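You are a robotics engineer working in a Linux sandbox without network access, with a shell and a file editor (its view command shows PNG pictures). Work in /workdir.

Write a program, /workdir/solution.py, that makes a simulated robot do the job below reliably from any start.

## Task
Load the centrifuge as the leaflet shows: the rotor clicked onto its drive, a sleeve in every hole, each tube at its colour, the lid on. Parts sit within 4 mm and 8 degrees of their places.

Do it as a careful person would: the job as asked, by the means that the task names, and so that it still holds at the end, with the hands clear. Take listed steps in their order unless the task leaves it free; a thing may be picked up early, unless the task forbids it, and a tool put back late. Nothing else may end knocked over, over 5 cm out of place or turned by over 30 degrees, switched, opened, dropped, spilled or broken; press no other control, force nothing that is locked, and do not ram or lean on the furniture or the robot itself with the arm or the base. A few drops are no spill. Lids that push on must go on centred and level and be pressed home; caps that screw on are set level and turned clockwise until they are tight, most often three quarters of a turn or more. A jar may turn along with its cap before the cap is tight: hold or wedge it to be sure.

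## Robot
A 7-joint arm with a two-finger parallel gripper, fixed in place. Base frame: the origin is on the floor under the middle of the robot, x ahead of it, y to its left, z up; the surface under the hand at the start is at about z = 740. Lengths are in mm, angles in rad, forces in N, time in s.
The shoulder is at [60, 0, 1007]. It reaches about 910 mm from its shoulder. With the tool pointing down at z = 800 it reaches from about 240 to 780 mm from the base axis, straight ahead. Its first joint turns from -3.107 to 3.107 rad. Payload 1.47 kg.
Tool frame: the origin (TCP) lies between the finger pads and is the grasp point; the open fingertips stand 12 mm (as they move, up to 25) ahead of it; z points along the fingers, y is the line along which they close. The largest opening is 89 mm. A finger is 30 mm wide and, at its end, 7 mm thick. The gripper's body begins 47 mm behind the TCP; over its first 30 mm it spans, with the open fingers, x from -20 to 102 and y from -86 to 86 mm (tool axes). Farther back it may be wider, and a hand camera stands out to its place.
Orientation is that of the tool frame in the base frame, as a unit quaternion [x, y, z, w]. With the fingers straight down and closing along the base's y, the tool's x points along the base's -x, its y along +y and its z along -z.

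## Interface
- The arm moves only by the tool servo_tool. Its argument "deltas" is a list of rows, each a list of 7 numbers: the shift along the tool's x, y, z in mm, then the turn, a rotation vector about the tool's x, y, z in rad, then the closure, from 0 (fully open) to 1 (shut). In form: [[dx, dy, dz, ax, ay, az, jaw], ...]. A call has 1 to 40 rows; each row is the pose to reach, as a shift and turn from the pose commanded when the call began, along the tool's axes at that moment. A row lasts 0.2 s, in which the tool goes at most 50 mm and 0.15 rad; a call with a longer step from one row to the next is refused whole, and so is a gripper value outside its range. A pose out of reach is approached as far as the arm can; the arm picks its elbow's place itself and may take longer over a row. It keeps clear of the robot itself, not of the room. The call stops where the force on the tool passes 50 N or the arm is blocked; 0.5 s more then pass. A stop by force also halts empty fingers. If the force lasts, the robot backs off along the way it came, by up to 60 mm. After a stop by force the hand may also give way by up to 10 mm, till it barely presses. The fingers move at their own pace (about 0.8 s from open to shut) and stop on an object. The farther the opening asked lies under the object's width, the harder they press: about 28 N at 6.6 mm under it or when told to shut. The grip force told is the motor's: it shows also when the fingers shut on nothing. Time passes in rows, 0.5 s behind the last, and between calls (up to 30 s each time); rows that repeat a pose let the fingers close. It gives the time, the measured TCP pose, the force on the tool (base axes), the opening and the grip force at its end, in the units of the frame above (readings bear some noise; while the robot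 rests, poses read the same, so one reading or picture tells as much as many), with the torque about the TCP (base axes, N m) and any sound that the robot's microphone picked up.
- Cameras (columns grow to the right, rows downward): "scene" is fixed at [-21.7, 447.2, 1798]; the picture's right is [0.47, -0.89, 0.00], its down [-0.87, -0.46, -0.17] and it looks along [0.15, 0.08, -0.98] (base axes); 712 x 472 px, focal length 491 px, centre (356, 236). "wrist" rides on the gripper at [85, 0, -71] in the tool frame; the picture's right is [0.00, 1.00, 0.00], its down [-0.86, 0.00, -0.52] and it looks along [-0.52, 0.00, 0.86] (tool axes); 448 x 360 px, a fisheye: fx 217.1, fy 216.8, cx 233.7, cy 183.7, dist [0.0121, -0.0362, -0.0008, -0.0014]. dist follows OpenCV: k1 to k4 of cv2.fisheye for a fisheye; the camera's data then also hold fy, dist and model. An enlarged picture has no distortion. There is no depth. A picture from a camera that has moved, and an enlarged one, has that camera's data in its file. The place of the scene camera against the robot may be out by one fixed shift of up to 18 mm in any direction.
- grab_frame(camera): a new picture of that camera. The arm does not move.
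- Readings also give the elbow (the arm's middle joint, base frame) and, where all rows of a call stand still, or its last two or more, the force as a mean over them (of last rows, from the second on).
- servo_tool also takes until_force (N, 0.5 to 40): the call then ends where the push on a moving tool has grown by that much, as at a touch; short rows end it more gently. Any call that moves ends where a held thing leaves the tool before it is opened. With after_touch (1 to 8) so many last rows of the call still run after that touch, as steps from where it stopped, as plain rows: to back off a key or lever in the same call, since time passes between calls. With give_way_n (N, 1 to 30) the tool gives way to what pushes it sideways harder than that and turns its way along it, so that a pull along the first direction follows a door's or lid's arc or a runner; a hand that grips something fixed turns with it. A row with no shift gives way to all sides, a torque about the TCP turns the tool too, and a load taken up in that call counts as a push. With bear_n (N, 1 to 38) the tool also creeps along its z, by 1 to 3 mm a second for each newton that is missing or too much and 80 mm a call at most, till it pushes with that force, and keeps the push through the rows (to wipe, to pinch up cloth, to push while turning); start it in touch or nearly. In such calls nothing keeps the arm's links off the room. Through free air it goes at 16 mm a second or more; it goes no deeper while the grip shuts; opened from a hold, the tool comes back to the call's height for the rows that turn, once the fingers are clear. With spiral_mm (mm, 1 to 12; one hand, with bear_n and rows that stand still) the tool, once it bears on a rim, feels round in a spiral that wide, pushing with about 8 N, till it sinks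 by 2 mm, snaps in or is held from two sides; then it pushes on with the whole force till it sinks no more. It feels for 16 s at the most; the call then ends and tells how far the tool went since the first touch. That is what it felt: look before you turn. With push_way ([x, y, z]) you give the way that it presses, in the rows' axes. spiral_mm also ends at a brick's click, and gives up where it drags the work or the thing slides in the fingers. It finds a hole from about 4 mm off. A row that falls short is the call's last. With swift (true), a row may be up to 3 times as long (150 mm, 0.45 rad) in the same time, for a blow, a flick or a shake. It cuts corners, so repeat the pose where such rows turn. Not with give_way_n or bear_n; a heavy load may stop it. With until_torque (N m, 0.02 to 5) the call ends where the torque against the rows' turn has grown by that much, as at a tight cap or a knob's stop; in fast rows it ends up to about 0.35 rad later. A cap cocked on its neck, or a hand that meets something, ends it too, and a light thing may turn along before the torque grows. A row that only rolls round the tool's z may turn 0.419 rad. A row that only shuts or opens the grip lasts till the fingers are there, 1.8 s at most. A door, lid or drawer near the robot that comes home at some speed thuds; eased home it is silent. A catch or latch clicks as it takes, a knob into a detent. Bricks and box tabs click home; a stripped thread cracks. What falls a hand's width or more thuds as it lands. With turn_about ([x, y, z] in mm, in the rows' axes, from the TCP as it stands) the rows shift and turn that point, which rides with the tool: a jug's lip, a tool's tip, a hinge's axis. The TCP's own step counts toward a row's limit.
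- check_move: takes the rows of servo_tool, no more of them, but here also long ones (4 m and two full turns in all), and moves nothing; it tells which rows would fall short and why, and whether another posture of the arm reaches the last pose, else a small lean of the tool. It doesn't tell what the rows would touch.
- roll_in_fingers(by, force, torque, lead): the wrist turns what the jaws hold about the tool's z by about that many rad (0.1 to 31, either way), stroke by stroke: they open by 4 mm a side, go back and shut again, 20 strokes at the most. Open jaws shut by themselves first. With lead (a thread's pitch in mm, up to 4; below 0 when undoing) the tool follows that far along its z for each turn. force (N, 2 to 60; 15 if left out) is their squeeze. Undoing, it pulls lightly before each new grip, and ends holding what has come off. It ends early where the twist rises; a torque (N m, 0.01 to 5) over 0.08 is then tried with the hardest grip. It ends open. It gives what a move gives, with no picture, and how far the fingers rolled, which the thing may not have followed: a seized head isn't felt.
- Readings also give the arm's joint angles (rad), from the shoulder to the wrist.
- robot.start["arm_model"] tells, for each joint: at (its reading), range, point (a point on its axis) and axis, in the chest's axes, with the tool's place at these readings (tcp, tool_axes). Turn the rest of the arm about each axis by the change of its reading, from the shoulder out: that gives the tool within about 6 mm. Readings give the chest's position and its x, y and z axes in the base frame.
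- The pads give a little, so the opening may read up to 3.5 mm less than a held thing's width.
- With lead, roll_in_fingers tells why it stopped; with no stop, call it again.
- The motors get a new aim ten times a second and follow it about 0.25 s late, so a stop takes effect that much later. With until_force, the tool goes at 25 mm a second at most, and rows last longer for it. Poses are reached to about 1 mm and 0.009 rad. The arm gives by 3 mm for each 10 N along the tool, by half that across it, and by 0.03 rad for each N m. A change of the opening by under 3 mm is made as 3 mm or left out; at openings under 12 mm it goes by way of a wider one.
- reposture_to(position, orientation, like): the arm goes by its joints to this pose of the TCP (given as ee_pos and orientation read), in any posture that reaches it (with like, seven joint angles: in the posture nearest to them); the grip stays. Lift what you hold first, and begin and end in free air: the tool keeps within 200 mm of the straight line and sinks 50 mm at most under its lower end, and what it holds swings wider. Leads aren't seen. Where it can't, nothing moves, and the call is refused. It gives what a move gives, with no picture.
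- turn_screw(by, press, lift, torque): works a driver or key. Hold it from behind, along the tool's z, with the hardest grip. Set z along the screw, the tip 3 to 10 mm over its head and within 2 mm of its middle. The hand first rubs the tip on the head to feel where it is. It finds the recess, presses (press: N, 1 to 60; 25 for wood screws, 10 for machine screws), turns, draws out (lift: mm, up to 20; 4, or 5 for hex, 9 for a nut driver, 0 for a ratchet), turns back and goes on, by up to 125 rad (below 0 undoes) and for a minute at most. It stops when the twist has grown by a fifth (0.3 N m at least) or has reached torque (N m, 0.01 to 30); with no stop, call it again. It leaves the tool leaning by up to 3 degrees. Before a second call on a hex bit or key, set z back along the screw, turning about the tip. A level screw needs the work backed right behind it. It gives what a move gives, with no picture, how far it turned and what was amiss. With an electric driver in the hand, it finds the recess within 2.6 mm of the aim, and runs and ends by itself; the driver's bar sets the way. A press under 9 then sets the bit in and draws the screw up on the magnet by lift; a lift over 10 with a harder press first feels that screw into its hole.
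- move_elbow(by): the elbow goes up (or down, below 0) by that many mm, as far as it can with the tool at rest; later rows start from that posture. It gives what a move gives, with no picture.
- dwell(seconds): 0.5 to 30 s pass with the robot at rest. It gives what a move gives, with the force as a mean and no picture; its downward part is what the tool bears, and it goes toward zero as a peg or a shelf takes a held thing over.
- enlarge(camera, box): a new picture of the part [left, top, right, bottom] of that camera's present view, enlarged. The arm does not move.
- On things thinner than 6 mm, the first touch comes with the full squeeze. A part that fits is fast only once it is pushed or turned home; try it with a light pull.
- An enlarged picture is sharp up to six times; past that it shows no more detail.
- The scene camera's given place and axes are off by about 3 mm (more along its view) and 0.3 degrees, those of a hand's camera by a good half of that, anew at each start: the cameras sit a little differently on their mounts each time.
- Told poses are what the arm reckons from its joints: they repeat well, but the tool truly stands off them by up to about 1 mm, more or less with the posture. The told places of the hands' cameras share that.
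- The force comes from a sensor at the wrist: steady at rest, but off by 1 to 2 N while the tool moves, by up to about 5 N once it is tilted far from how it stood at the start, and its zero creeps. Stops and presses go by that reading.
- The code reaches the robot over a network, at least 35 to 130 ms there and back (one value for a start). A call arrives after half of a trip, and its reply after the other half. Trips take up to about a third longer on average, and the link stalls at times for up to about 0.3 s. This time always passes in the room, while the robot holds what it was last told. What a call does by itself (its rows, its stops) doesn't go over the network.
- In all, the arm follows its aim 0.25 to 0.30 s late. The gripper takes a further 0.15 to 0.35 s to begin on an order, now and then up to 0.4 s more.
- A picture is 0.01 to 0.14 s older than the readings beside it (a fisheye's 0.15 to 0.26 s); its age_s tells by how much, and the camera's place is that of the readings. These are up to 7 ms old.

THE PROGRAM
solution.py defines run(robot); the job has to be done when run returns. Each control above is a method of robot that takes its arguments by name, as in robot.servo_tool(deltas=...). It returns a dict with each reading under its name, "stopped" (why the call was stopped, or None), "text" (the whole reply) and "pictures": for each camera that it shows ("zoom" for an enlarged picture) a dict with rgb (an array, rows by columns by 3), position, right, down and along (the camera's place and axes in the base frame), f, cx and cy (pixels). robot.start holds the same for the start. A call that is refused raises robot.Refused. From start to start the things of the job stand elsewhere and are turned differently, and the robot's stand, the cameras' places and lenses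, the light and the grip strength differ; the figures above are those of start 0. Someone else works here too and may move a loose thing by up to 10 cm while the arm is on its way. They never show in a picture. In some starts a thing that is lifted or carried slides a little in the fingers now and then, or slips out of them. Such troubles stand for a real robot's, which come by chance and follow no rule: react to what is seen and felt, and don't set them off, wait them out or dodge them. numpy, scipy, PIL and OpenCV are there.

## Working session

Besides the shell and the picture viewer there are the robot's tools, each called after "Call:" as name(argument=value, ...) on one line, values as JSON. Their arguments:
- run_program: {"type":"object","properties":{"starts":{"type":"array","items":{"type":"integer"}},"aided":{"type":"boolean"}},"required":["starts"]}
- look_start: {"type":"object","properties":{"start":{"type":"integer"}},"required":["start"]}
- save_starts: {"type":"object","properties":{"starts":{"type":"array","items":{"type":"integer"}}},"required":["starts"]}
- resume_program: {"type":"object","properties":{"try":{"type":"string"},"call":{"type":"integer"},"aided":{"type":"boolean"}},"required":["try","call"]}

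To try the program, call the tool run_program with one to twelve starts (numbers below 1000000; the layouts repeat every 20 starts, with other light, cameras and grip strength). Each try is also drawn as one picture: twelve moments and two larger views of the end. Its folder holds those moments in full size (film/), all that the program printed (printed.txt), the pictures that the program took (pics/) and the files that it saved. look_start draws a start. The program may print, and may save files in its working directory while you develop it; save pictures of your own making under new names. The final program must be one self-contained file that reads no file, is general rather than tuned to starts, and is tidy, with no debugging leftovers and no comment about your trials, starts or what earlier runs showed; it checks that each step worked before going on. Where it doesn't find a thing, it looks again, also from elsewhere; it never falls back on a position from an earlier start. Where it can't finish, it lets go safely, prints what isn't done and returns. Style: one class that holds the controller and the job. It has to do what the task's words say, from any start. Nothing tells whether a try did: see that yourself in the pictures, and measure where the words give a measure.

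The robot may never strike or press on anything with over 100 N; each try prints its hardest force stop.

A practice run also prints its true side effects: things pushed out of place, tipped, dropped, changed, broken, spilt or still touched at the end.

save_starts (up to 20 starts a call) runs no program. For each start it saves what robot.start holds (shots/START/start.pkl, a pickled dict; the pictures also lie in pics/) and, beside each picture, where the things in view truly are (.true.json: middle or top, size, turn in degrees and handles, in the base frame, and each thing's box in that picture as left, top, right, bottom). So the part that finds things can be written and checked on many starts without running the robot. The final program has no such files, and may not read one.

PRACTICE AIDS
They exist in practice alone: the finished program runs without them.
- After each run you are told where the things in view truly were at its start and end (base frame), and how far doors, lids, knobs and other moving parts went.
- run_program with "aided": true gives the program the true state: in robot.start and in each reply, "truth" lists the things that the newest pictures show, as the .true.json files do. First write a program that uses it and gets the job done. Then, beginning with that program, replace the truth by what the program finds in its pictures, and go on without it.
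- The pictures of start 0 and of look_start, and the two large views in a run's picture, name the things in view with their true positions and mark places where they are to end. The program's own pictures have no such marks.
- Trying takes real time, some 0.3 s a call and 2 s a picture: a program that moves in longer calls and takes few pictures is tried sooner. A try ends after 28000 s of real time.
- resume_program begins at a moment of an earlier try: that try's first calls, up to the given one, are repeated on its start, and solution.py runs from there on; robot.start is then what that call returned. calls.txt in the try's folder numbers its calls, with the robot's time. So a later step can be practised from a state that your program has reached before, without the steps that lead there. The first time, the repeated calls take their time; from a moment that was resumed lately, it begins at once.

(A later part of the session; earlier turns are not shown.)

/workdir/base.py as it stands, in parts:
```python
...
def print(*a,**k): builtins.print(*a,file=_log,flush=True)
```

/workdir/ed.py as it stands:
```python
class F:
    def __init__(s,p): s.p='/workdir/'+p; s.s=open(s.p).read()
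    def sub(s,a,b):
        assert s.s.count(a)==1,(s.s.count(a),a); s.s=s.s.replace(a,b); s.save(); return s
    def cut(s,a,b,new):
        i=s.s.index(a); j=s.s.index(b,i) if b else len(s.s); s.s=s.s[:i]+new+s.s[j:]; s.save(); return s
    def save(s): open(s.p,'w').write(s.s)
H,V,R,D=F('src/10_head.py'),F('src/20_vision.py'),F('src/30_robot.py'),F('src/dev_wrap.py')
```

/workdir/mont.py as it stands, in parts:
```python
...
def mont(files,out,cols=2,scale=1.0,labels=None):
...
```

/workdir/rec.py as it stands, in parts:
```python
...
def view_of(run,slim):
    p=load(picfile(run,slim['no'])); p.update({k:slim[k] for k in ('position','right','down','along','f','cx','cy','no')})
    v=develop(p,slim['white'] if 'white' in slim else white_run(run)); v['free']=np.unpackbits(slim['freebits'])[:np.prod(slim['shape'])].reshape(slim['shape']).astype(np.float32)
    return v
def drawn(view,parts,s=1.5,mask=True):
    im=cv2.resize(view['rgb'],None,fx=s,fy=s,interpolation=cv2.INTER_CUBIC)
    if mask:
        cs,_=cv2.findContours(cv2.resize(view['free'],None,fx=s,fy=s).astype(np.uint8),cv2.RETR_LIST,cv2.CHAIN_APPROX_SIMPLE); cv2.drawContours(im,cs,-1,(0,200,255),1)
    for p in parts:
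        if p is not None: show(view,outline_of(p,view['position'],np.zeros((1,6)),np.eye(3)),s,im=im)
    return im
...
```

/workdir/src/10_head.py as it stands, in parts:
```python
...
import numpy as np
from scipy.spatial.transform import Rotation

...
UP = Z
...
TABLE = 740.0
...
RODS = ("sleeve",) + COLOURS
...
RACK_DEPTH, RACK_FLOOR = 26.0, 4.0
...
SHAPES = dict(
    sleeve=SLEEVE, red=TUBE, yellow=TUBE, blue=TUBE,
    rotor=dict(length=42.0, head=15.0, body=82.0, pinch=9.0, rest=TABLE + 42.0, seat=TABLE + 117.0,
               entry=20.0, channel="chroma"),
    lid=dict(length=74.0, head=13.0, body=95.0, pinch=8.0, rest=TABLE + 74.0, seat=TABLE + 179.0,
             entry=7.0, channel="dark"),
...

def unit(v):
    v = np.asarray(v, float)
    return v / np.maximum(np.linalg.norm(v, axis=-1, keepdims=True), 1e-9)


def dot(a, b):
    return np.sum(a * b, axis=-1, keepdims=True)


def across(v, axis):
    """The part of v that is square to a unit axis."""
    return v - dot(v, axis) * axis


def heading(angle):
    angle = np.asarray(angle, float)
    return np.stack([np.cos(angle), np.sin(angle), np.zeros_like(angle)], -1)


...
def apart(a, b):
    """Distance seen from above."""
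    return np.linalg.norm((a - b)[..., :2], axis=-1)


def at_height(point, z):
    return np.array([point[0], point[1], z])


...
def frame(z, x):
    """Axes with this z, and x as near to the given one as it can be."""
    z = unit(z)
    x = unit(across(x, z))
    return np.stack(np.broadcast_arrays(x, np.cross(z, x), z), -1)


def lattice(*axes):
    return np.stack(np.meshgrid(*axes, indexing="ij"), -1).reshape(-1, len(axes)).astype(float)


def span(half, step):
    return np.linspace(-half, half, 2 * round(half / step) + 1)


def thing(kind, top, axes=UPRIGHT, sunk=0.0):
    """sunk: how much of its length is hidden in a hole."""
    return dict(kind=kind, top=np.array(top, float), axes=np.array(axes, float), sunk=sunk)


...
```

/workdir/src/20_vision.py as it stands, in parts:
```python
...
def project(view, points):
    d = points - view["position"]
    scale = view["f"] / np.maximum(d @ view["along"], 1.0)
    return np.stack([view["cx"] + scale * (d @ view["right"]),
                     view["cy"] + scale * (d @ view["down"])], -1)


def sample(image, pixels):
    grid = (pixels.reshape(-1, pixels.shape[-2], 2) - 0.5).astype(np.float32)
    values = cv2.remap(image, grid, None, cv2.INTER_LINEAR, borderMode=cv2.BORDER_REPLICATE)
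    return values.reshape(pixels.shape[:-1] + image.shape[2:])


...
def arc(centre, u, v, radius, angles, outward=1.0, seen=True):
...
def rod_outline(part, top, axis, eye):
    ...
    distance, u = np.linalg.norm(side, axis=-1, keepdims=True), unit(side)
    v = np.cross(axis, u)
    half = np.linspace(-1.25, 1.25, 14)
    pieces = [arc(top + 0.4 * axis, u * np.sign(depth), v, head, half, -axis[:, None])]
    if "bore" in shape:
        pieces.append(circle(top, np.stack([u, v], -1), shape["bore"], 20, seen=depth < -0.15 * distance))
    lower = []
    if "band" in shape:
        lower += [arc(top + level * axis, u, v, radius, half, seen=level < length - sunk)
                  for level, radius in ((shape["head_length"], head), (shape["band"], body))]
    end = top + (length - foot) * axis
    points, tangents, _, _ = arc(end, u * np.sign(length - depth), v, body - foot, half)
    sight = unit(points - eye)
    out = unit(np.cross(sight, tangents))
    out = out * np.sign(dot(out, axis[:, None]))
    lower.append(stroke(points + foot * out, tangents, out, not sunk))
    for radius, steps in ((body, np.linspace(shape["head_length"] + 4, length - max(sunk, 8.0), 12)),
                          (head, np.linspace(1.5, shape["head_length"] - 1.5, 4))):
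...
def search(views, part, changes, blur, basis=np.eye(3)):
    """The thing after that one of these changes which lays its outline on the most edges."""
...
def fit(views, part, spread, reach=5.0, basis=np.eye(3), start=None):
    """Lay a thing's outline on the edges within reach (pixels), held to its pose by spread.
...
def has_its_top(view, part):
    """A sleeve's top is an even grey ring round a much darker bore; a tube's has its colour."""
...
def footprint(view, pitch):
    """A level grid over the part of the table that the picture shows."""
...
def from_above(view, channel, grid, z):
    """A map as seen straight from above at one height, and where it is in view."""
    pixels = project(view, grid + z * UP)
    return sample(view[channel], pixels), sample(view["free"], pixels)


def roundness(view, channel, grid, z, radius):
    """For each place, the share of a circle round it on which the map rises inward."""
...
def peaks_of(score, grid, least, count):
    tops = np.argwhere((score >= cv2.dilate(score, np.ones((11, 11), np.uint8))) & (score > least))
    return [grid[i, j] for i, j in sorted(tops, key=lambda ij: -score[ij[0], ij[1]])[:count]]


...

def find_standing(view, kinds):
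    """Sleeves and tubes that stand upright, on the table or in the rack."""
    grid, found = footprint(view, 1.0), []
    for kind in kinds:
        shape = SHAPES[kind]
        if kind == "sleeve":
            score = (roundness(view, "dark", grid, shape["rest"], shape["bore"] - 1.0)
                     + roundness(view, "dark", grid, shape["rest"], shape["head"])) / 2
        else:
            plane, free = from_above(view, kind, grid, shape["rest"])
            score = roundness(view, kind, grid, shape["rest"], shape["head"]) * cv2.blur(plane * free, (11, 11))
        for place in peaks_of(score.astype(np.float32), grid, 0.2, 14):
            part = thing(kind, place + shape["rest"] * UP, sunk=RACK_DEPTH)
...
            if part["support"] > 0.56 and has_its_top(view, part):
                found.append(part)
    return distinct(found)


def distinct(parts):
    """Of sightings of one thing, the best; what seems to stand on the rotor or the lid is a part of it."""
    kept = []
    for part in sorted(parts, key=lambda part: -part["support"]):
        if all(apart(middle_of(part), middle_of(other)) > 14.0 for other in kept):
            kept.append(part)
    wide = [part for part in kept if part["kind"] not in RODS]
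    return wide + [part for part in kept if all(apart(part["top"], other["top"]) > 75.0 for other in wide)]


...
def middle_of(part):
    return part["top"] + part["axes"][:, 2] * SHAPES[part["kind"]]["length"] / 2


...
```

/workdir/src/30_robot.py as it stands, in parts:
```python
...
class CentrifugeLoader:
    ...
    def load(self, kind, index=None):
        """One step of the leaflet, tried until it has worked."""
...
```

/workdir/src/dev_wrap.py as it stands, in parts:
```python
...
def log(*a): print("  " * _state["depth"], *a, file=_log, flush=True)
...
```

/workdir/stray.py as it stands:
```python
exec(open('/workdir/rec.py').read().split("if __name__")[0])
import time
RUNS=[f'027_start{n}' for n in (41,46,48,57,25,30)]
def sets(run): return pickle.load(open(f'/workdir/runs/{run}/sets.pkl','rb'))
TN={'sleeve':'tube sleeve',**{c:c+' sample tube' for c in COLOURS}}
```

```bash
cd /workdir && cat > tmp/fallen.py <<'E'
def line_score(views, kind, place):
    """A function that tells how much of each picture a sleeve or tube at these places, along a way, would explain."""
    shape, ridges = SHAPES[kind], []
    for view in views:
        radius = shape["body"] * view["f"] / np.linalg.norm(place - view["position"])
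        image = np.log(view["bright"] + 0.1) * -0.7 if kind == "sleeve" else view[kind]
        ridge = cv2.GaussianBlur(image, (0, 0), 0.5 * radius) - cv2.GaussianBlur(image, (0, 0), 1.5 * radius)
        ridges.append((np.tanh(ridge / P1) - P2) * view["free"])

    def score(middles, way, steps=np.linspace(-0.42, 0.42, 7)[:, None] * shape["length"]):
        total = 0.0
        for view, ridge in zip(views, ridges):
            seen_length = np.linalg.norm(across(way, unit(middles - view["position"])), axis=-1) + 0.25
            total += sample(ridge, project(view, middles[..., None, :] + steps * way)).mean(-1) * seen_length
        return total / len(views)
    return score, ridges

P1,P2=0.15,0.35
def find_fallen(views, kind, place, count=12):
    """Sleeves or tubes of one kind round a place, however they lie, from pictures taken from several sides."""
    length, (score, ridges) = SHAPES[kind]["length"], line_score(views, kind, place)
    grid = place * [1, 1, 0] + lattice(span(160, 4), span(160, 4), TABLE + np.arange(9, 135, 5)).reshape(81, -1, 3)
    inside = sum(sample(ridge, project(view, grid)) for view, ridge in zip(views, ridges))
    middles = grid.reshape(-1, 3)[np.argsort(-inside.ravel())[:4000]]
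    ways = unit(np.vstack([heading(np.linspace(0, 2 * np.pi, n, endpoint=False)) * np.sin(tilt) - UP * np.cos(tilt)
                           for tilt, n in zip(np.linspace(0, np.pi / 2, 7), (1, 6, 12, 17, 21, 23, 31))]))
    merits = np.stack([score(middles, way) for way in ways], 1)
    merits[middles[:, 2:] + ways[:, 2] * length / 2 < TABLE] = -1.0
    found = []
    for _ in range(count):
        at, way = np.unravel_index(merits.argmax(), merits.shape)
        middle, options = middles[at], []
        if merits.max() < 0.05: break
        merits[np.linalg.norm(middles - middle, axis=1) < 24.0] = -1.0
        for axis in (ways[way], -ways[way]):
            part = thing(kind, middle - axis * length / 2, frame(axis, UP + 0.01 * X))
            part = search(views, part, lattice(span(4, 4), span(3, 3), span(12, 3), span(0.1, 0.1), span(0.15, 0.15), [0]), 2.0, part["axes"])
            options.append(fit(views, part, [4, 4, 4, 0.2, 0.2, 0], 5.0, part["axes"]))
        p=max(options, key=lambda option: option["support"])
        found.append(dict(p,line=float(score(middle_of(p)[None],p["axes"][:,2])[0]),seed=(middle,ways[way])))
    return found
E
cat > tmp/e4.py <<'E'
exec(open('/workdir/stray.py').read()); exec(open('/workdir/tmp/fallen.py').read())
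from multiprocessing import Pool
def fallen(t): return t['tilt']>=5 and not (20<t['tilt']<29 and 825<t['centre'][2]<835) and t['centre'][2]>700
def work(a):
    run,i=a; place,vs,truth=sets(run)[i]; views=None; out=[]
    place=at_height(place,TABLE+40)
    for kind in RODS:
        tr=[t for t in truth if t['name']==TN[kind]]
        near=[t for t in tr if fallen(t) and apart(np.array(t['centre']),place)<130]
        if not near: continue
        views=views or [view_of(run,v) for v in vs]
        t0=time.process_time(); found=find_fallen(views,kind,place); dt=time.process_time()-t0
        tilt=lambda p:np.degrees(np.arccos(-p['axes'][2,2]))
        for t in near:
            c=np.array(t['centre'])
            if not found: out.append(('T',run,i,kind,t['tilt'],c,999,0,0,0,0,dt,None)); continue
            j=int(np.argmin([np.linalg.norm(middle_of(p)-c)+ (5 if np.linalg.norm(middle_of(p)-c)>4 else -p['support']) for p in found])); p=found[j]
            out.append(('T',run,i,kind,t['tilt'],c,np.linalg.norm(middle_of(p)-c),tilt(p),p['support'],p['line'],j,dt,p))
        for j,p in enumerate(found):
            d=min([np.linalg.norm(middle_of(p)-np.array(t['centre'])) for t in tr]+[999])
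            if d>4 and p['support']>0.45: out.append(('F',run,i,kind,0,middle_of(p),d,tilt(p),p['support'],p['line'],j,dt,p))
    return out
if __name__=='__main__':
    cv2.setNumThreads(1)
    with Pool(2) as P: res=sum(P.map(work,[(r,i) for r in RUNS for i in range(len(sets(r)))],1),[])
    pickle.dump(res,open('tmp/res.pkl','wb'))
    T=[r for r in res if r[0]=='T']; good=lambda r:r[6]<3.2 and abs(r[7]-r[4])<7; ok=[r for r in T if good(r)]
    print(len(T),len(ok),'support pct',np.percentile([r[8] for r in ok],[0,5,25,50]),'line',np.percentile([r[9] for r in ok],[0,5,25,50]),'err',np.percentile([r[6] for r in ok],[50,90]),'rank',np.percentile([r[10] for r in ok],[50,90,100]))
    for r in T:
        if not good(r): print('  miss',r[1][9:],r[2],r[3],r[4],r[5],'d%.1f tilt%.0f s%.2f l%.2f'%r[6:10])
    F=sorted([r for r in res if r[0]=='F'],key=lambda r:-r[8]); print('false',len(F),'time',np.mean([r[11] for r in T]))
    for r in F[:14]: print('  false',r[1][9:],r[2],r[3],r[5].round(),'d%.1f tilt%.0f s%.2f l%.2f'%r[6:10])
E
export OMP_NUM_THREADS=1 OPENBLAS_NUM_THREADS=1; time python3 tmp/e4.py
```

```text
98 63 support pct [0.42 0.67 0.79 0.86] line [-0.33  0.18  0.36  0.46] err [1.18 1.93] rank [ 0.  8. 11.]
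  miss 41 2 yellow 89 [309. 524. 852.] d4.2 tilt94 s0.61 l0.44
  miss 41 5 sleeve 87 [255. 408. 752.] d61.7 tilt13 s0.44 l0.41
  miss 41 5 yellow 89 [309. 524. 852.] d6.5 tilt76 s0.51 l0.37
  miss 41 7 red 89 [430. 383. 779.] d6.2 tilt81 s0.69 l0.51
  miss 41 13 sleeve 13 [465. 349. 792.] d5.7 tilt15 s0.46 l0.36
  miss 46 4 sleeve 79 [468.  66. 854.] d56.1 tilt91 s0.30 l0.24
  miss 46 7 sleeve 79 [468.  66. 854.] d52.3 tilt107 s0.28 l0.57
  miss 46 12 sleeve 87 [ 504. -129.  782.] d3.3 tilt94 s0.57 l0.41
  miss 48 2 yellow 30 [254. 596. 827.] d8.6 tilt162 s0.46 l0.23
  miss 48 3 sleeve 48 [403. 423. 767.] d2.3 tilt132 s0.62 l0.51
  miss 48 5 sleeve 48 [403. 423. 767.] d2.1 tilt134 s0.65 l0.51
  miss 48 8 red 89 [278. 654. 749.] d128.7 tilt142 s0.44 l0.01
  miss 48 8 yellow 30 [254. 596. 827.] d7.5 tilt102 s0.40 l0.35
  miss 48 13 sleeve 48 [403. 423. 767.] d1.9 tilt123 s0.64 l0.57
  miss 57 0 sleeve 86 [ 317. -361.  781.] d3.1 tilt98 s0.48 l0.23
  miss 57 1 sleeve 86 [ 317. -361.  781.] d25.5 tilt112 s0.42 l0.33
  miss 57 4 sleeve 86 [ 317. -361.  781.] d1.8 tilt101 s0.62 l0.15
  miss 57 7 yellow 89 [ 499. -360.  749.] d93.2 tilt171 s0.45 l-0.29
  miss 25 0 sleeve 87 [398. 435. 781.] d11.2 tilt110 s0.55 l0.28
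  miss 25 2 sleeve 87 [399. 434. 781.] d2.3 tilt98 s0.56 l0.17
  miss 25 2 yellow 90 [458. 360. 778.] d3.3 tilt86 s0.70 l0.39
  miss 25 4 sleeve 87 [399. 434. 781.] d10.9 tilt87 s0.64 l0.17
  miss 25 5 sleeve 92 [314. 556. 853.] d52.9 tilt103 s0.35 l0.54
  miss 25 5 sleeve 87 [399. 434. 781.] d13.0 tilt97 s0.43 l0.65
  miss 25 6 sleeve 87 [399. 434. 781.] d10.0 tilt81 s0.62 l0.21
  miss 25 8 sleeve 92 [314. 556. 853.] d49.8 tilt93 s0.28 l0.70
  miss 25 13 sleeve 87 [399. 434. 781.] d9.5 tilt97 s0.47 l0.21
  miss 30 3 sleeve 134 [543. 312. 801.] d16.6 tilt89 s0.32 l0.56
  miss 30 4 sleeve 87 [569. 341. 782.] d12.8 tilt117 s0.42 l0.51
  miss 30 4 sleeve 134 [542. 312. 801.] d13.3 tilt123 s0.41 l0.41
  miss 30 5 sleeve 85 [345. 416. 859.] d54.6 tilt92 s0.35 l0.59
  miss 30 6 sleeve 87 [567. 342. 782.] d15.5 tilt104 s0.45 l0.26
  miss 30 6 sleeve 90 [527. 304. 780.] d11.1 tilt102 s0.46 l0.44
  miss 30 13 sleeve 90 [527. 304. 780.] d9.4 tilt75 s0.38 l0.48
  miss 30 14 sleeve 87 [567. 342. 782.] d12.1 tilt120 s0.42 l0.55
false 320 time 1.9572870893571421
  false 41 7 blue [296. 614. 853.] d196.6 tilt80 s0.77 l-0.20
  false 48 9 red [410. 611. 799.] d14.4 tilt9 s0.72 l0.19
  false 25 13 yellow [557. 453. 812.] d26.8 tilt178 s0.70 l0.27
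  false 46 5 red [ 561. -145.  811.] d25.8 tilt179 s0.69 l0.30
  false 41 7 red [428. 382. 773.] d6.2 tilt81 s0.69 l0.51
  false 48 9 red [406. 615. 809.] d25.7 tilt10 s0.68 l0.18
  false 41 13 red [507. 454. 785.] d5.4 tilt9 s0.67 l0.20
  false 46 3 red [ 561. -144.  793.] d8.4 tilt2 s0.67 l0.18
  false 30 13 sleeve [429. 234. 772.] d5.6 tilt11 s0.66 l0.33
  false 57 13 blue [ 535. -458.  759.] d15.7 tilt109 s0.66 l0.36
  false 46 2 red [ 488. -235.  749.] d38.0 tilt89 s0.66 l-0.12
  false 25 6 yellow [352. 592. 862.] d260.0 tilt67 s0.65 l-0.24
  false 57 8 blue [ 539. -458.  749.] d10.8 tilt89 s0.65 l0.31
  false 25 4 sleeve [408. 440. 781.] d10.9 tilt87 s0.64 l0.17
real	1m33.741s
user	2m51.905s
sys	0m10.861s
```

```bash
cd /workdir && cat > tmp/e5.py <<'E'
exec(open('/workdir/stray.py').read())
res=pickle.load(open('tmp/res.pkl','rb')); ims=[]; lab=[]
for a in sys.argv[1:]:
    n,i,kind=a.split(':')[:3]; run='027_start'+n; i=int(i); k=int((a.split(':')+[0])[3])
    r=[r for r in res if r[0]=='T' and r[1]==run and r[2]==i and r[3]==kind][k]
    for v in sets(run)[i][1]:
        view=view_of(run,v); im=drawn(view,[r[12]],2.0); u=(project(view,r[5])*2).astype(int); h=int(2*60*view['f']/np.linalg.norm(r[5]-view['position']))
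        im=np.pad(im,((400,400),(400,400),(0,0)))[max(u[1]-h+400,0):u[1]+h+400,max(u[0]-h+400,0):u[0]+h+400]
        ims.append(cv2.resize(im,(224,224),interpolation=cv2.INTER_AREA) if im.size else np.zeros((224,224,3),np.uint8)); lab.append(a)
mont(ims,'tmp/m0.png',6,1.0,lab)
E
python3 tmp/e5.py 41:7:red 41:5:sleeve 46:4:sleeve 48:3:sleeve 57:1:sleeve 25:4:sleeve 25:8:sleeve 30:4:sleeve 41:5:yellow 30:14:sleeve
```

```text
(no output)
```

View /workdir/tmp/m0.png

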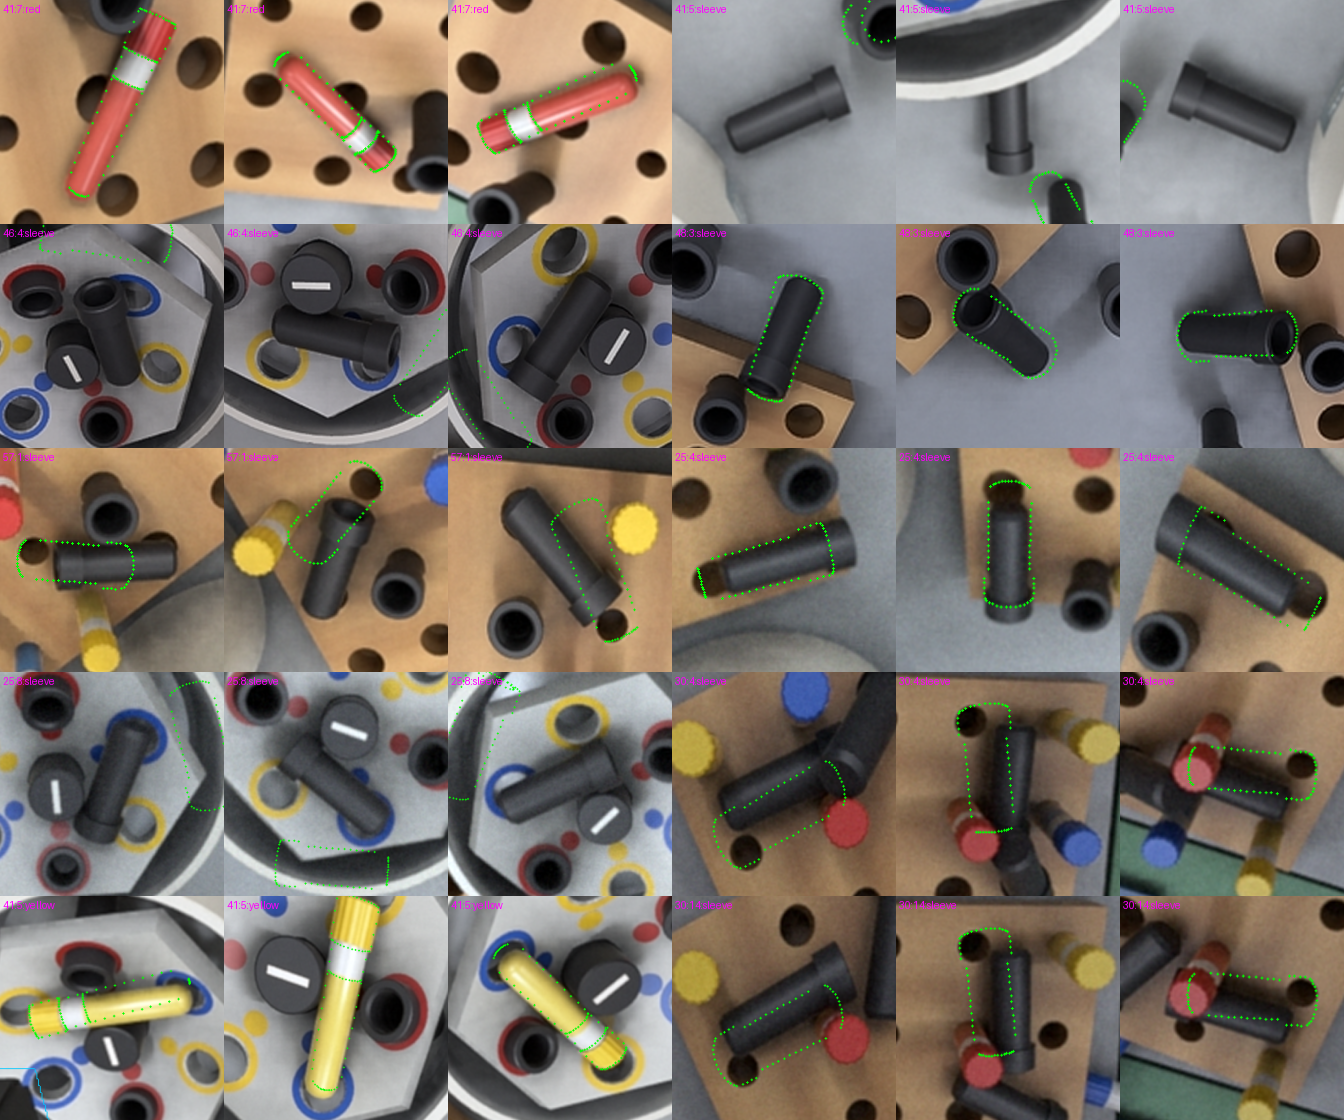

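```bash
cd /workdir && cat > tmp/e6.py <<'E'
exec(open('/workdir/stray.py').read())
def smap(view):
    rgb=cv2.GaussianBlur(view['colour'],(0,0),0.8); b=rgb.mean(2); level=np.median(view['bright'])
    return np.clip((0.68-b/level)/0.2,0,1)*np.clip((0.33-np.ptp(rgb,axis=2)/(rgb.max(2)+0.04))/0.15,0,1)
ims=[]
for a in sys.argv[1:]:
    n,i,k=a.split(':'); run='027_start'+n; view=view_of(run,sets(run)[int(i)][1][int(k)])
    m=np.stack([view['red']+view['yellow'],view['yellow']+0.6*view['blue'],view['blue']],-1)+0.7*smap(view)[...,None]
    ims+=[view['rgb'],(np.clip(m,0,1)*255).astype(np.uint8)]
mont(ims,'tmp/m0.png',4,0.75)
E
python3 tmp/e6.py 41:7:0 46:4:1 57:1:1 25:4:1 30:4:1 48:3:1
```

```text
(no output)
```

View /workdir/tmp/m0.png

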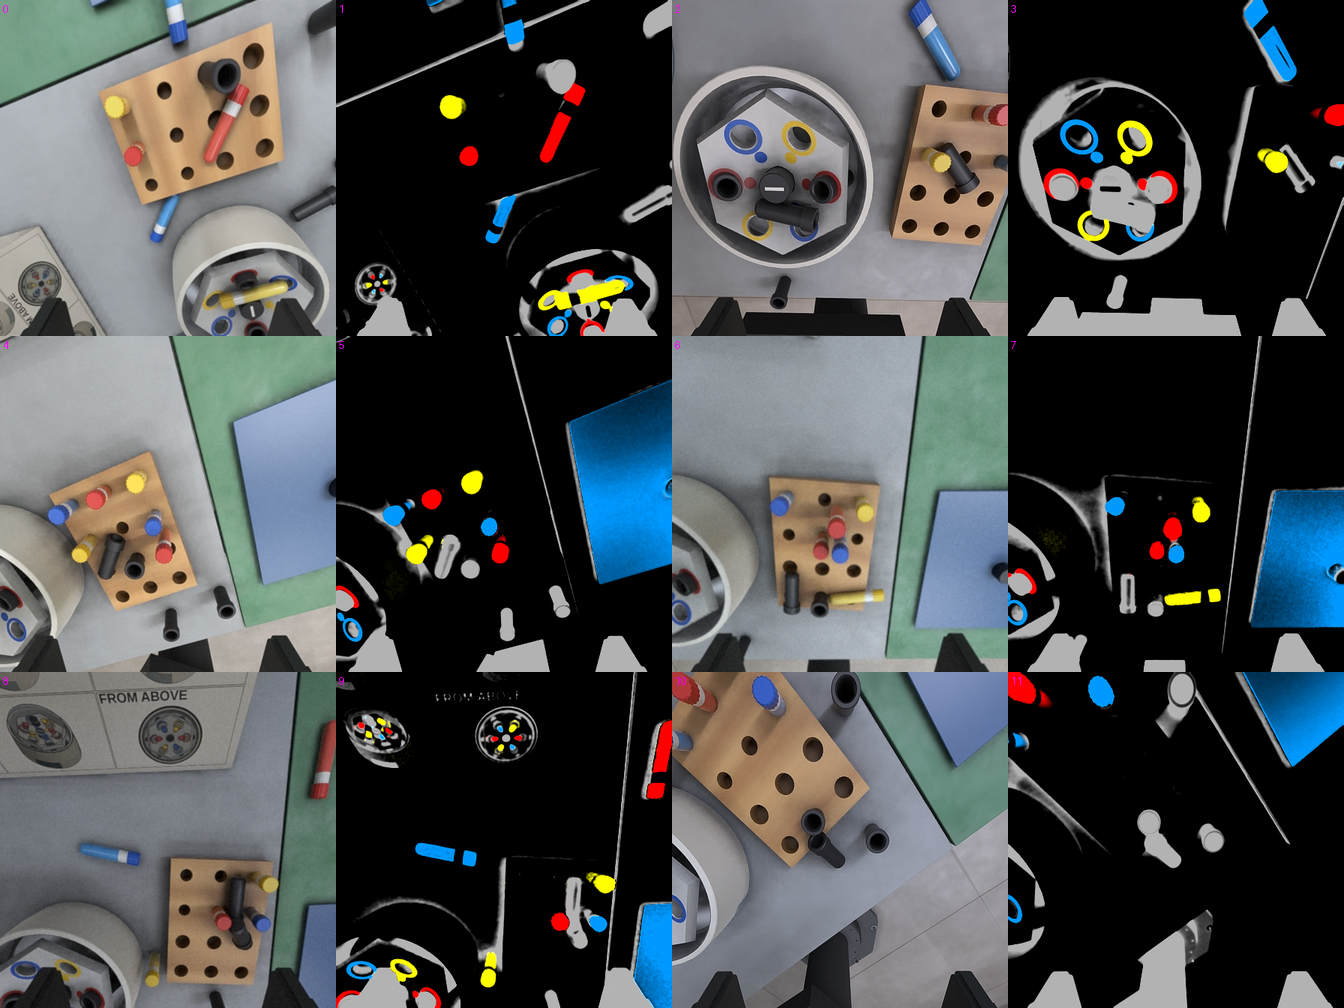

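```bash
cd /workdir && python3 - <<'E'
import sys; sys.path.insert(0,'/workdir')
from ed import *
V.sub('''        lower += [arc(top + level * axis, u, v, radius, half, seen=level < length - sunk)
                  for level, radius in ((shape["head_length"], head), (shape["band"], body))]''','''        lower += [arc(top + level * axis, u, v, radius, half, sign * axis[:, None], level < length - sunk)
                  for level, radius, sign in ((shape["head_length"], head, 1), (shape["band"], body, -1))]''')
E
cat > tmp/fallen.py <<'E'
from scipy import ndimage
def silhouettes(view, kind, radius):
    """The view with only what has this kind's colour left in it, and its highlights filled in."""
    shape = view.get(kind)
    if kind == "sleeve":
        rgb = cv2.GaussianBlur(view["colour"], (0, 0), 0.8)
        shape = (np.clip((0.72 - rgb.mean(2) / np.median(rgb)) / 0.3, 0, 1)
                 * np.clip((0.35 - np.ptp(rgb, axis=2) / (rgb.max(2) + 0.04)) / 0.2, 0, 1))
    size = 2 * int(0.3 * radius) + 1
    shape = cv2.morphologyEx(shape, cv2.MORPH_CLOSE, cv2.getStructuringElement(cv2.MORPH_ELLIPSE, (size, size)))
    return dict(view, dark=shape * PS, colour=shape * PS)

P1,P2,PS=0.15,0.35,0.25
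def find_fallen(views, kind, place, count=10):
    """Sleeves or tubes of one kind round a place, however they lie, from pictures taken from several sides."""
    length, pitch = SHAPES[kind]["length"], 4.0
    grid = lattice(span(160, pitch), span(160, pitch), np.arange(0, 152, pitch)).reshape(81, -1, 3) + at_height(place, TABLE)
    plain, inside = [], 0.0
    for view in views:
        radius = SHAPES[kind]["body"] * view["f"] / np.linalg.norm(place - view["position"])
        plain.append(silhouettes(view, kind, radius))
        ridge = np.subtract(*(cv2.GaussianBlur(plain[-1]["dark"] / PS, (0, 0), blur * radius) for blur in (0.5, 1.5)))
        inside += sample((np.tanh(ridge / P1) - P2) * view["free"], project(view, grid)) / len(views)
    grid, inside = grid.reshape(81, 81, -1, 3), inside.reshape(81, 81, -1)
    inside[:, :, 0] = -5.0
    ways = np.vstack([heading(np.linspace(0, 2 * np.pi, n, endpoint=False)) * np.sin(tilt) - UP * np.cos(tilt)
                      for tilt, n in zip(np.linspace(0, np.pi / 2, 7), (1, 6, 12, 17, 21, 23, 31))])
    merit, best = np.zeros_like(inside), np.zeros(inside.shape, int)
    for index, way in enumerate(ways):
        steps = np.round(np.outer(span(0.42, 0.14), way) * length / pitch).astype(int)
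        along = sum(np.roll(inside, step, (0, 1, 2)) for step in steps) * np.float32((np.hypot(*way[:2]) + 0.5) / 7)
        best[along > merit], merit = index, np.maximum(merit, along)
    peaks = np.argwhere((merit >= ndimage.maximum_filter(merit, (7, 7, 11))) & (merit > 0.1))
    found = []
    for at in sorted(map(tuple, peaks), key=lambda at: -merit[at])[:count]:
        options = []
        for axis in (ways[best[at]], -ways[best[at]]):
            part = thing(kind, grid[at] - axis * length / 2, frame(axis, UP + 0.01 * X))
            part = search(plain, part, lattice(span(8, 4), span(3, 3), span(9, 3), span(0.1, 0.1), span(0.24, 0.12), [0]), 2.5, part["axes"])
            part = fit(plain, part, [5, 5, 5, 0.2, 0.2, 0], 5.0, part["axes"])
            options.append(dict(fit(views, part, [2, 2, 2, 0.05, 0.05, 0], 2.5, part["axes"]), line=part["support"]))
        found.append(max(options, key=lambda option: option["support"] + option["line"]))
    return found
E
export OMP_NUM_THREADS=1 OPENBLAS_NUM_THREADS=1; time python3 tmp/e4.py
```

```text
98 84 support pct [0.52 0.71 0.8  0.84] line [0.26 0.38 0.59 0.69] err [1.18 1.9 ] rank [0. 1. 8.]
  miss 41 5 sleeve 87 [255. 408. 752.] d10.2 tilt115 s0.51 l0.50
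  miss 41 6 sleeve 13 [465. 349. 792.] d6.8 tilt19 s0.32 l0.22
  miss 41 13 sleeve 13 [465. 349. 792.] d12.1 tilt163 s0.42 l0.42
  miss 48 2 yellow 30 [254. 596. 827.] d28.0 tilt157 s0.45 l0.19
  miss 48 5 sleeve 48 [403. 423. 767.] d8.2 tilt64 s0.46 l0.33
  miss 48 8 red 89 [278. 654. 749.] d122.7 tilt153 s0.44 l0.27
  miss 48 13 sleeve 48 [403. 423. 767.] d4.6 tilt130 s0.53 l0.43
  miss 57 7 yellow 89 [ 499. -360.  749.] d33.4 tilt157 s0.43 l0.17
  miss 30 3 sleeve 134 [543. 312. 801.] d6.9 tilt118 s0.42 l0.40
  miss 30 4 sleeve 87 [569. 341. 782.] d20.1 tilt115 s0.28 l0.24
  miss 30 5 sleeve 85 [345. 416. 859.] d16.1 tilt72 s0.36 l0.30
  miss 30 6 sleeve 90 [527. 304. 780.] d1.8 tilt98 s0.74 l0.59
  miss 30 8 sleeve 85 [345. 416. 859.] d56.8 tilt92 s0.34 l0.23
  miss 30 13 sleeve 90 [527. 304. 780.] d1.0 tilt100 s0.61 l0.51
false 111 time 2.7202004886326527
  false 48 9 red [153. 911. 849.] d302.9 tilt116 s0.77 l0.36
  false 48 9 red [163. 890. 863.] d286.1 tilt128 s0.72 l0.21
  false 41 7 blue [310. 604. 841.] d175.6 tilt133 s0.65 l0.30
  false 48 9 red [168. 831. 807.] d216.0 tilt142 s0.64 l0.19
  false 46 2 red [ 489. -236.  747.] d37.7 tilt86 s0.62 l0.39
  false 25 14 red [460. 453. 818.] d45.0 tilt97 s0.62 l0.56
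  false 48 1 red [412. 609. 819.] d34.4 tilt176 s0.62 l0.41
  false 25 7 blue [318. 529. 882.] d195.3 tilt18 s0.61 l0.36
  false 30 4 blue [690. 586. 844.] d228.7 tilt134 s0.60 l0.16
  false 25 6 red [493. 459. 822.] d36.9 tilt161 s0.60 l0.42
  false 30 4 blue [645. 532. 781.] d152.3 tilt18 s0.60 l0.04
  false 46 6 red [ 488. -235.  749.] d37.8 tilt88 s0.59 l0.40
  false 57 2 yellow [ 626. -465.  826.] d181.8 tilt91 s0.59 l0.12
  false 41 13 red [507. 449. 821.] d35.9 tilt176 s0.59 l0.43
real	2m9.735s
user	3m47.526s
sys	0m24.563s
```

```bash
cd /workdir && python3 tmp/e5.py 41:6:sleeve 41:13:sleeve:1 48:5:sleeve 48:13:sleeve 57:7:yellow 30:8:sleeve 41:5:sleeve 48:2:yellow; python3 - <<'E'
import pickle
res=pickle.load(open('/workdir/tmp/res.pkl','rb'))
for r in res:
    if r[0]=='T' and r[4]<40: print(r[1][9:],r[2],r[3],r[4],r[5],'d%.1f tilt%.0f s%.2f l%.2f'%r[6:10])
E
```

```text
41 0 sleeve 14 [464. 349. 792.] d1.0 tilt14 s0.84 l0.32
41 1 sleeve 14 [465. 349. 792.] d1.0 tilt14 s0.83 l0.38
41 4 sleeve 13 [465. 349. 792.] d1.2 tilt13 s0.82 l0.30
41 6 sleeve 13 [465. 349. 792.] d6.8 tilt19 s0.32 l0.22
41 13 sleeve 13 [465. 349. 792.] d12.1 tilt163 s0.42 l0.42
48 2 yellow 30 [254. 596. 827.] d28.0 tilt157 s0.45 l0.19
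48 8 yellow 30 [254. 596. 827.] d2.1 tilt25 s0.57 l0.26
57 6 red 28 [ 338. -445.  800.] d1.8 tilt27 s0.92 l0.59
57 13 red 28 [ 338. -445.  800.] d1.7 tilt28 s0.92 l0.57Traceback (most recent call last):
  File "/workdir/tmp/e5.py", line 5, in <module>
    r=[r for r in res if r[0]=='T' and r[1]==run and r[2]==i and r[3]==kind][k]
      ~~~~~~~~~~~~~~~~~~~~~~~~~~~~~~~~~~~~~~~~~~~~~~~~~~~~~~~~~~~~~~~~~~~~~~^^^
IndexError: list index out of range
```

View /workdir/tmp/m0.png

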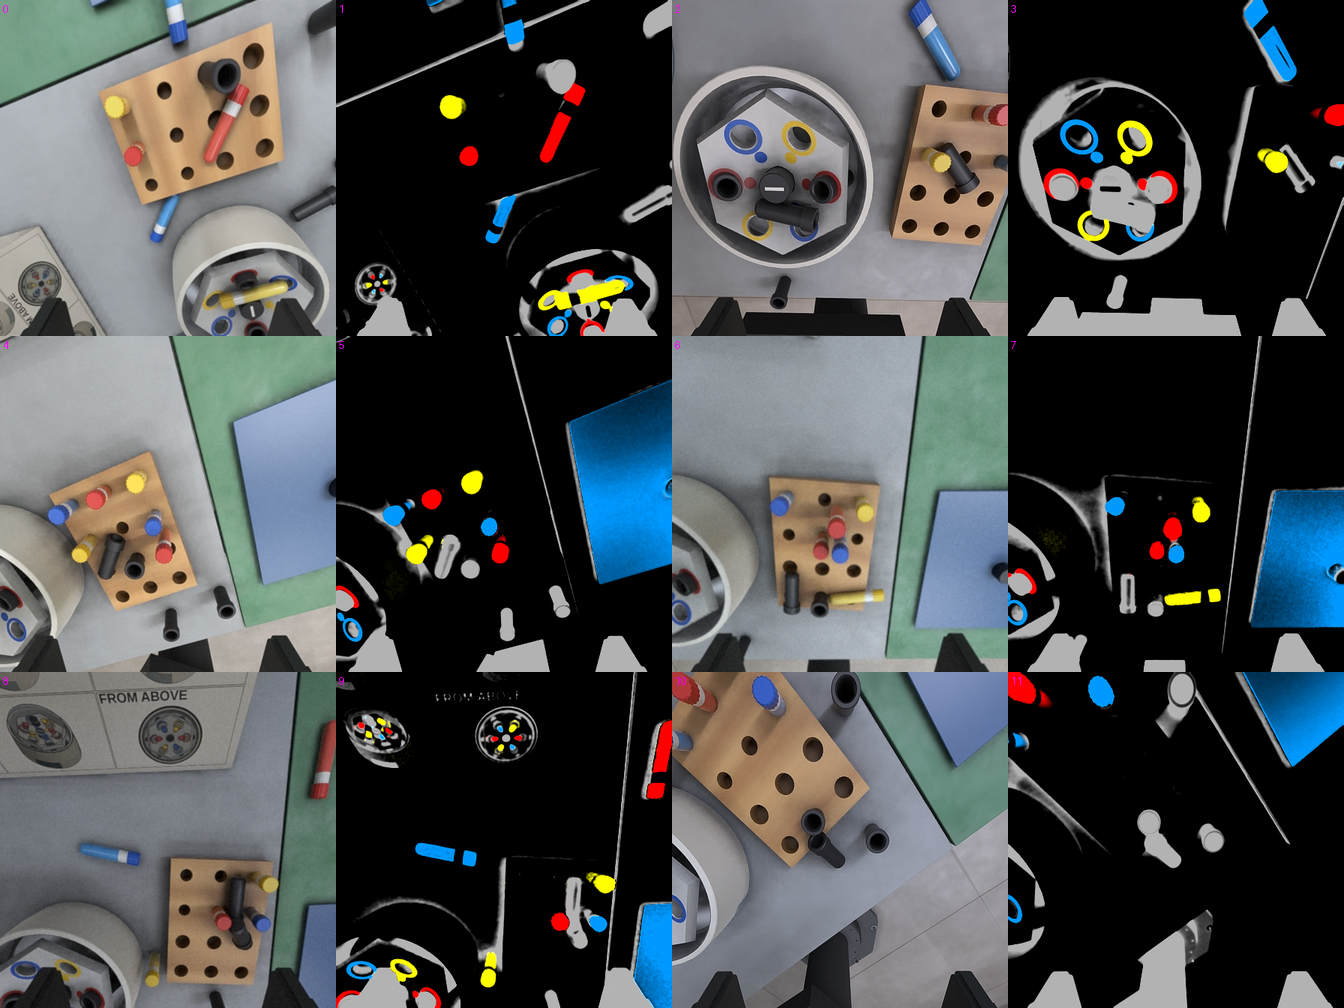

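```bash
cd /workdir && python3 - <<'E'
import sys; sys.path.insert(0,'/workdir')
from ed import *
V.cut('def find_standing(view, kinds):','def distinct(','''def top_score(view, kind, grid, z):
    """For each place, how much it looks like the top of a sleeve or tube at this height."""
    shape = SHAPES[kind]
    if kind == "sleeve":
        return sum(roundness(view, "dark", grid, z, radius) for radius in (shape["bore"] - 1.0, shape["head"])) / 2
    plane, free = from_above(view, kind, grid, z)
    return roundness(view, kind, grid, z, shape["head"]) * cv2.blur(plane * free, (11, 11))


def find_standing(view, kinds):
    """Sleeves and tubes that stand upright, on the table or in the rack."""
    grid, found = footprint(view, 1.0), []
    for kind in kinds:
        rest = SHAPES[kind]["rest"]
        for place in peaks_of(top_score(view, kind, grid, rest), grid, 0.2, 14):
            part = thing(kind, place + rest * UP, sunk=RACK_DEPTH)
            part = search([view], part, lattice(span(3, 1), span(3, 1), [0], [0], [0], [0]), 1.2)
            part = fit([view], part, [3, 3, 1.5 if kind == "sleeve" else 0.5, 0, 0, 0], 4.0)
            if part["support"] > 0.56 and has_its_top(view, part):
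                found.append(part)
    return distinct(found)


''')
V.sub('''    tops = np.argwhere((score >= cv2.dilate(score, np.ones((11, 11), np.uint8))) & (score > least))
    return [grid[i, j] for i, j in sorted(tops, key=lambda ij: -score[ij[0], ij[1]])[:count]]
''','''    """The grid's entries at the highest peaks of a score."""
    tops = (score >= ndimage.maximum_filter(score, 9)) & (score > least)
    return grid[tops][np.argsort(-score[tops])[:count]]
''')
H.sub('from scipy.spatial','from scipy import ndimage\nfrom scipy.spatial')
E
cat > tmp/fallen.py <<'E'
def silhouettes(view, kind, radius):
    """The view with only what has this kind's colour left in it, and its highlights filled in."""
    shape = view.get(kind)
    if kind == "sleeve":
        rgb = cv2.GaussianBlur(view["colour"], (0, 0), 0.8)
        shape = (np.clip((0.72 - rgb.mean(2) / np.median(rgb)) / 0.3, 0, 1)
                 * np.clip((0.35 - np.ptp(rgb, axis=2) / (rgb.max(2) + 0.04)) / 0.2, 0, 1))
    size = 2 * int(0.3 * radius) + 1
    shape = cv2.morphologyEx(shape, cv2.MORPH_CLOSE, cv2.getStructuringElement(cv2.MORPH_ELLIPSE, (size, size)))
    return dict(view, shape=shape, dark=shape / 4, colour=shape / 4)


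def find_lying(views, kind, place):
    """Sleeves or tubes round a place that show their sides: lines that lie in their silhouettes in all views."""
    length, pitch, plain, inside = SHAPES[kind]["length"], 4.0, [], 0.0
    ticks = [span(SEARCH_HALF, pitch), span(SEARCH_HALF, pitch), np.arange(0, 152, pitch)]
    grid = lattice(*ticks).reshape(*map(len, ticks), 3) + at_height(place, TABLE)
    for view in views:
        radius = SHAPES[kind]["body"] * view["f"] / np.linalg.norm(place - view["position"])
        plain.append(silhouettes(view, kind, radius))
        ridge = np.subtract(*(cv2.GaussianBlur(plain[-1]["shape"], (0, 0), blur * radius) for blur in (0.5, 1.5)))
        inside += sample((np.tanh(ridge / 0.15) - 0.35) * view["free"], project(view, grid)) / len(views)
    inside[:, :, 0] = -5.0
    merit, ways = np.zeros_like(inside), np.zeros_like(grid)
    for tilt, count in zip(np.linspace(0.5, np.pi / 2, 5), (12, 17, 21, 23, 31)):
        for way in heading(np.linspace(0, 2 * np.pi, count, endpoint=False)) * np.sin(tilt) - UP * np.cos(tilt):
            steps = np.round(np.outer(span(0.42, 0.14), way) * length / pitch).astype(int)
            along = np.mean([np.roll(inside, step, (0, 1, 2)) for step in steps], 0) * np.float32(np.sin(tilt) + 0.5)
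            ways[along > merit], merit = way, np.maximum(merit, along)
    changes = lattice(span(8, 4), span(3, 3), span(9, 3), span(0.1, 0.1), span(0.24, 0.12), [0])
    found = []
    for middle, way in peaks_of(merit, np.stack([grid, ways], -2), 0.1, 10):
        for axis in (way, -way):
            part = thing(kind, middle - axis * length / 2, frame(axis, UP))
            part = search(plain, part, changes, 2.5, part["axes"])
            rough = fit(plain, part, [5, 5, 5, 0.2, 0.2, 0], 5.0, part["axes"])
            part = fit(views, rough, [2, 2, 2, 0.05, 0.05, 0], 2.5, rough["axes"])
            line = part["top"] + np.linspace(4.0, length - 4.0, 20)[:, None] * part["axes"][:, 2]
            covered = np.mean([sample(view["shape"] * view["free"], project(view, line)[None]) for view in plain])
            if part["support"] > 0.5: found.append(dict(part, line=rough["support"], covered=covered, how="L"))
    return found


def find_leaning(views, kind, place):
    """Sleeves or tubes round a place that show their tops: upright, or caught askew in a hole of the rack."""
    ticks, found = span(SEARCH_HALF, 1.0), []
    grid = lattice(ticks, ticks, [0]).reshape(len(ticks), -1, 3) + at_height(place, 0.0)
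    for proud, lean in ((0.0, 0.0), (14.0, 0.5)):
        z = SHAPES[kind]["rest"] + proud
        for top in peaks_of(sum(top_score(view, kind, grid, z) for view in views) / len(views), grid, 0.2, 8):
            part = thing(kind, top + z * UP, sunk=RACK_DEPTH - proud)
            part = search(views, part, lattice(span(2, 2), span(2, 2), span(6, 3), span(lean, 0.125), span(lean, 0.125), [0]), 1.5)
            part = fit(views, part, [3, 3, 3, lean / 4, lean / 4, 0], 4.0)
            tops = sum(has_its_top(view, part) for view in views)
            if part["support"] > 0.5: found.append(dict(part, line=proud, covered=tops, how="T"))
    return found
SEARCH_HALF=152.0
E
cat > tmp/e4.py <<'E'
exec(open('/workdir/stray.py').read()); exec(open('/workdir/tmp/fallen.py').read())
from multiprocessing import Pool
def work(a):
    run,i=a; place,vs,truth=sets(run)[i]; out=[]; views=[view_of(run,v) for v in vs]
    if len(views)<2: return []
    place=at_height(place,TABLE+40)
    for kind in RODS:
        t0=time.process_time(); found=find_lying(views,kind,place)+find_leaning(views,kind,place)
        out.append((run,i,kind,place,[t for t in truth if t['name']==TN[kind]],found,time.process_time()-t0))
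    return out
if __name__=='__main__':
    cv2.setNumThreads(1)
    with Pool(2) as P: res=sum(P.map(work,[(r,i) for r in RUNS for i in range(len(sets(r)))],1),[])
    pickle.dump(res,open('tmp/res.pkl','wb')); print(np.mean([r[-1] for r in res]))
E
export OMP_NUM_THREADS=1 OPENBLAS_NUM_THREADS=1; time timeout 570 python3 tmp/e4.py
```

```text
real	9m30.010s
user	0m0.286s
sys	0m0.049s
```

```bash
cd /workdir && pkill -f tmp/e4.py; export OMP_NUM_THREADS=1 OPENBLAS_NUM_THREADS=1; cat > tmp/prof.py <<'E'
exec(open('/workdir/stray.py').read()); exec(open('/workdir/tmp/fallen.py').read())
import cProfile,pstats
run=RUNS[0]; place,vs,truth=sets(run)[7]; views=[view_of(run,v) for v in vs]; place=at_height(place,TABLE+40)
cProfile.run('a=find_lying(views,"sleeve",place); b=find_leaning(views,"sleeve",place)','tmp/prof.out')
pstats.Stats('tmp/prof.out').sort_stats('cumtime').print_stats(14)
E
python3 tmp/prof.py | tail -22 | cut -c1-150
```

```text
         1045734 function calls (1045706 primitive calls) in 5.037 seconds

   Ordered by: cumulative time
   List reduced from 241 to 14 due to restriction <14>

   ncalls  tottime  percall  cumtime  percall filename:lineno(function)
        1    0.000    0.000    5.037    5.037 {built-in method builtins.exec}
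        1    0.001    0.001    5.036    5.036 <string>:1(<module>)
       36    0.103    0.003    3.657    0.102 <string>:426(search)
     1116    0.024    0.000    2.822    0.003 <string>:395(outline_of)
        1    0.055    0.055    2.816    2.816 <string>:13(find_lying)
     1116    0.610    0.001    2.776    0.002 <string>:331(rod_outline)
        1    0.013    0.013    2.219    2.219 <string>:44(find_leaning)
     1116    0.247    0.000    1.267    0.001 <string>:412(flatten)
    19850    1.082    0.000    1.082    0.000 {method 'reduce' of 'numpy.ufunc' objects}
       56    0.031    0.001    0.941    0.017 <string>:456(fit)
     1008    0.081    0.000    0.859    0.001 <string>:437(edges_near)
     8840    0.163    0.000    0.723    0.000 <string>:60(dot)
```

```bash
cd /workdir && python3 - <<'E'
import sys; sys.path.insert(0,'/workdir')
from ed import *
H.cut('def unit(v):','def across(','''def dot(a, b):
    return np.einsum("...i,...i->...", a, b)[..., None]


def unit(v):
    v = np.asarray(v, float)
    return v / np.maximum(np.sqrt(dot(v, v)), 1e-9)


''')
E
export OMP_NUM_THREADS=1 OPENBLAS_NUM_THREADS=1; python3 tmp/prof.py | head -2;  (time python3 tmp/e4.py) > tmp/e4.out 2>&1
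```

```text
Fri Dec 25 20:33:24 2026    tmp/prof.out
```

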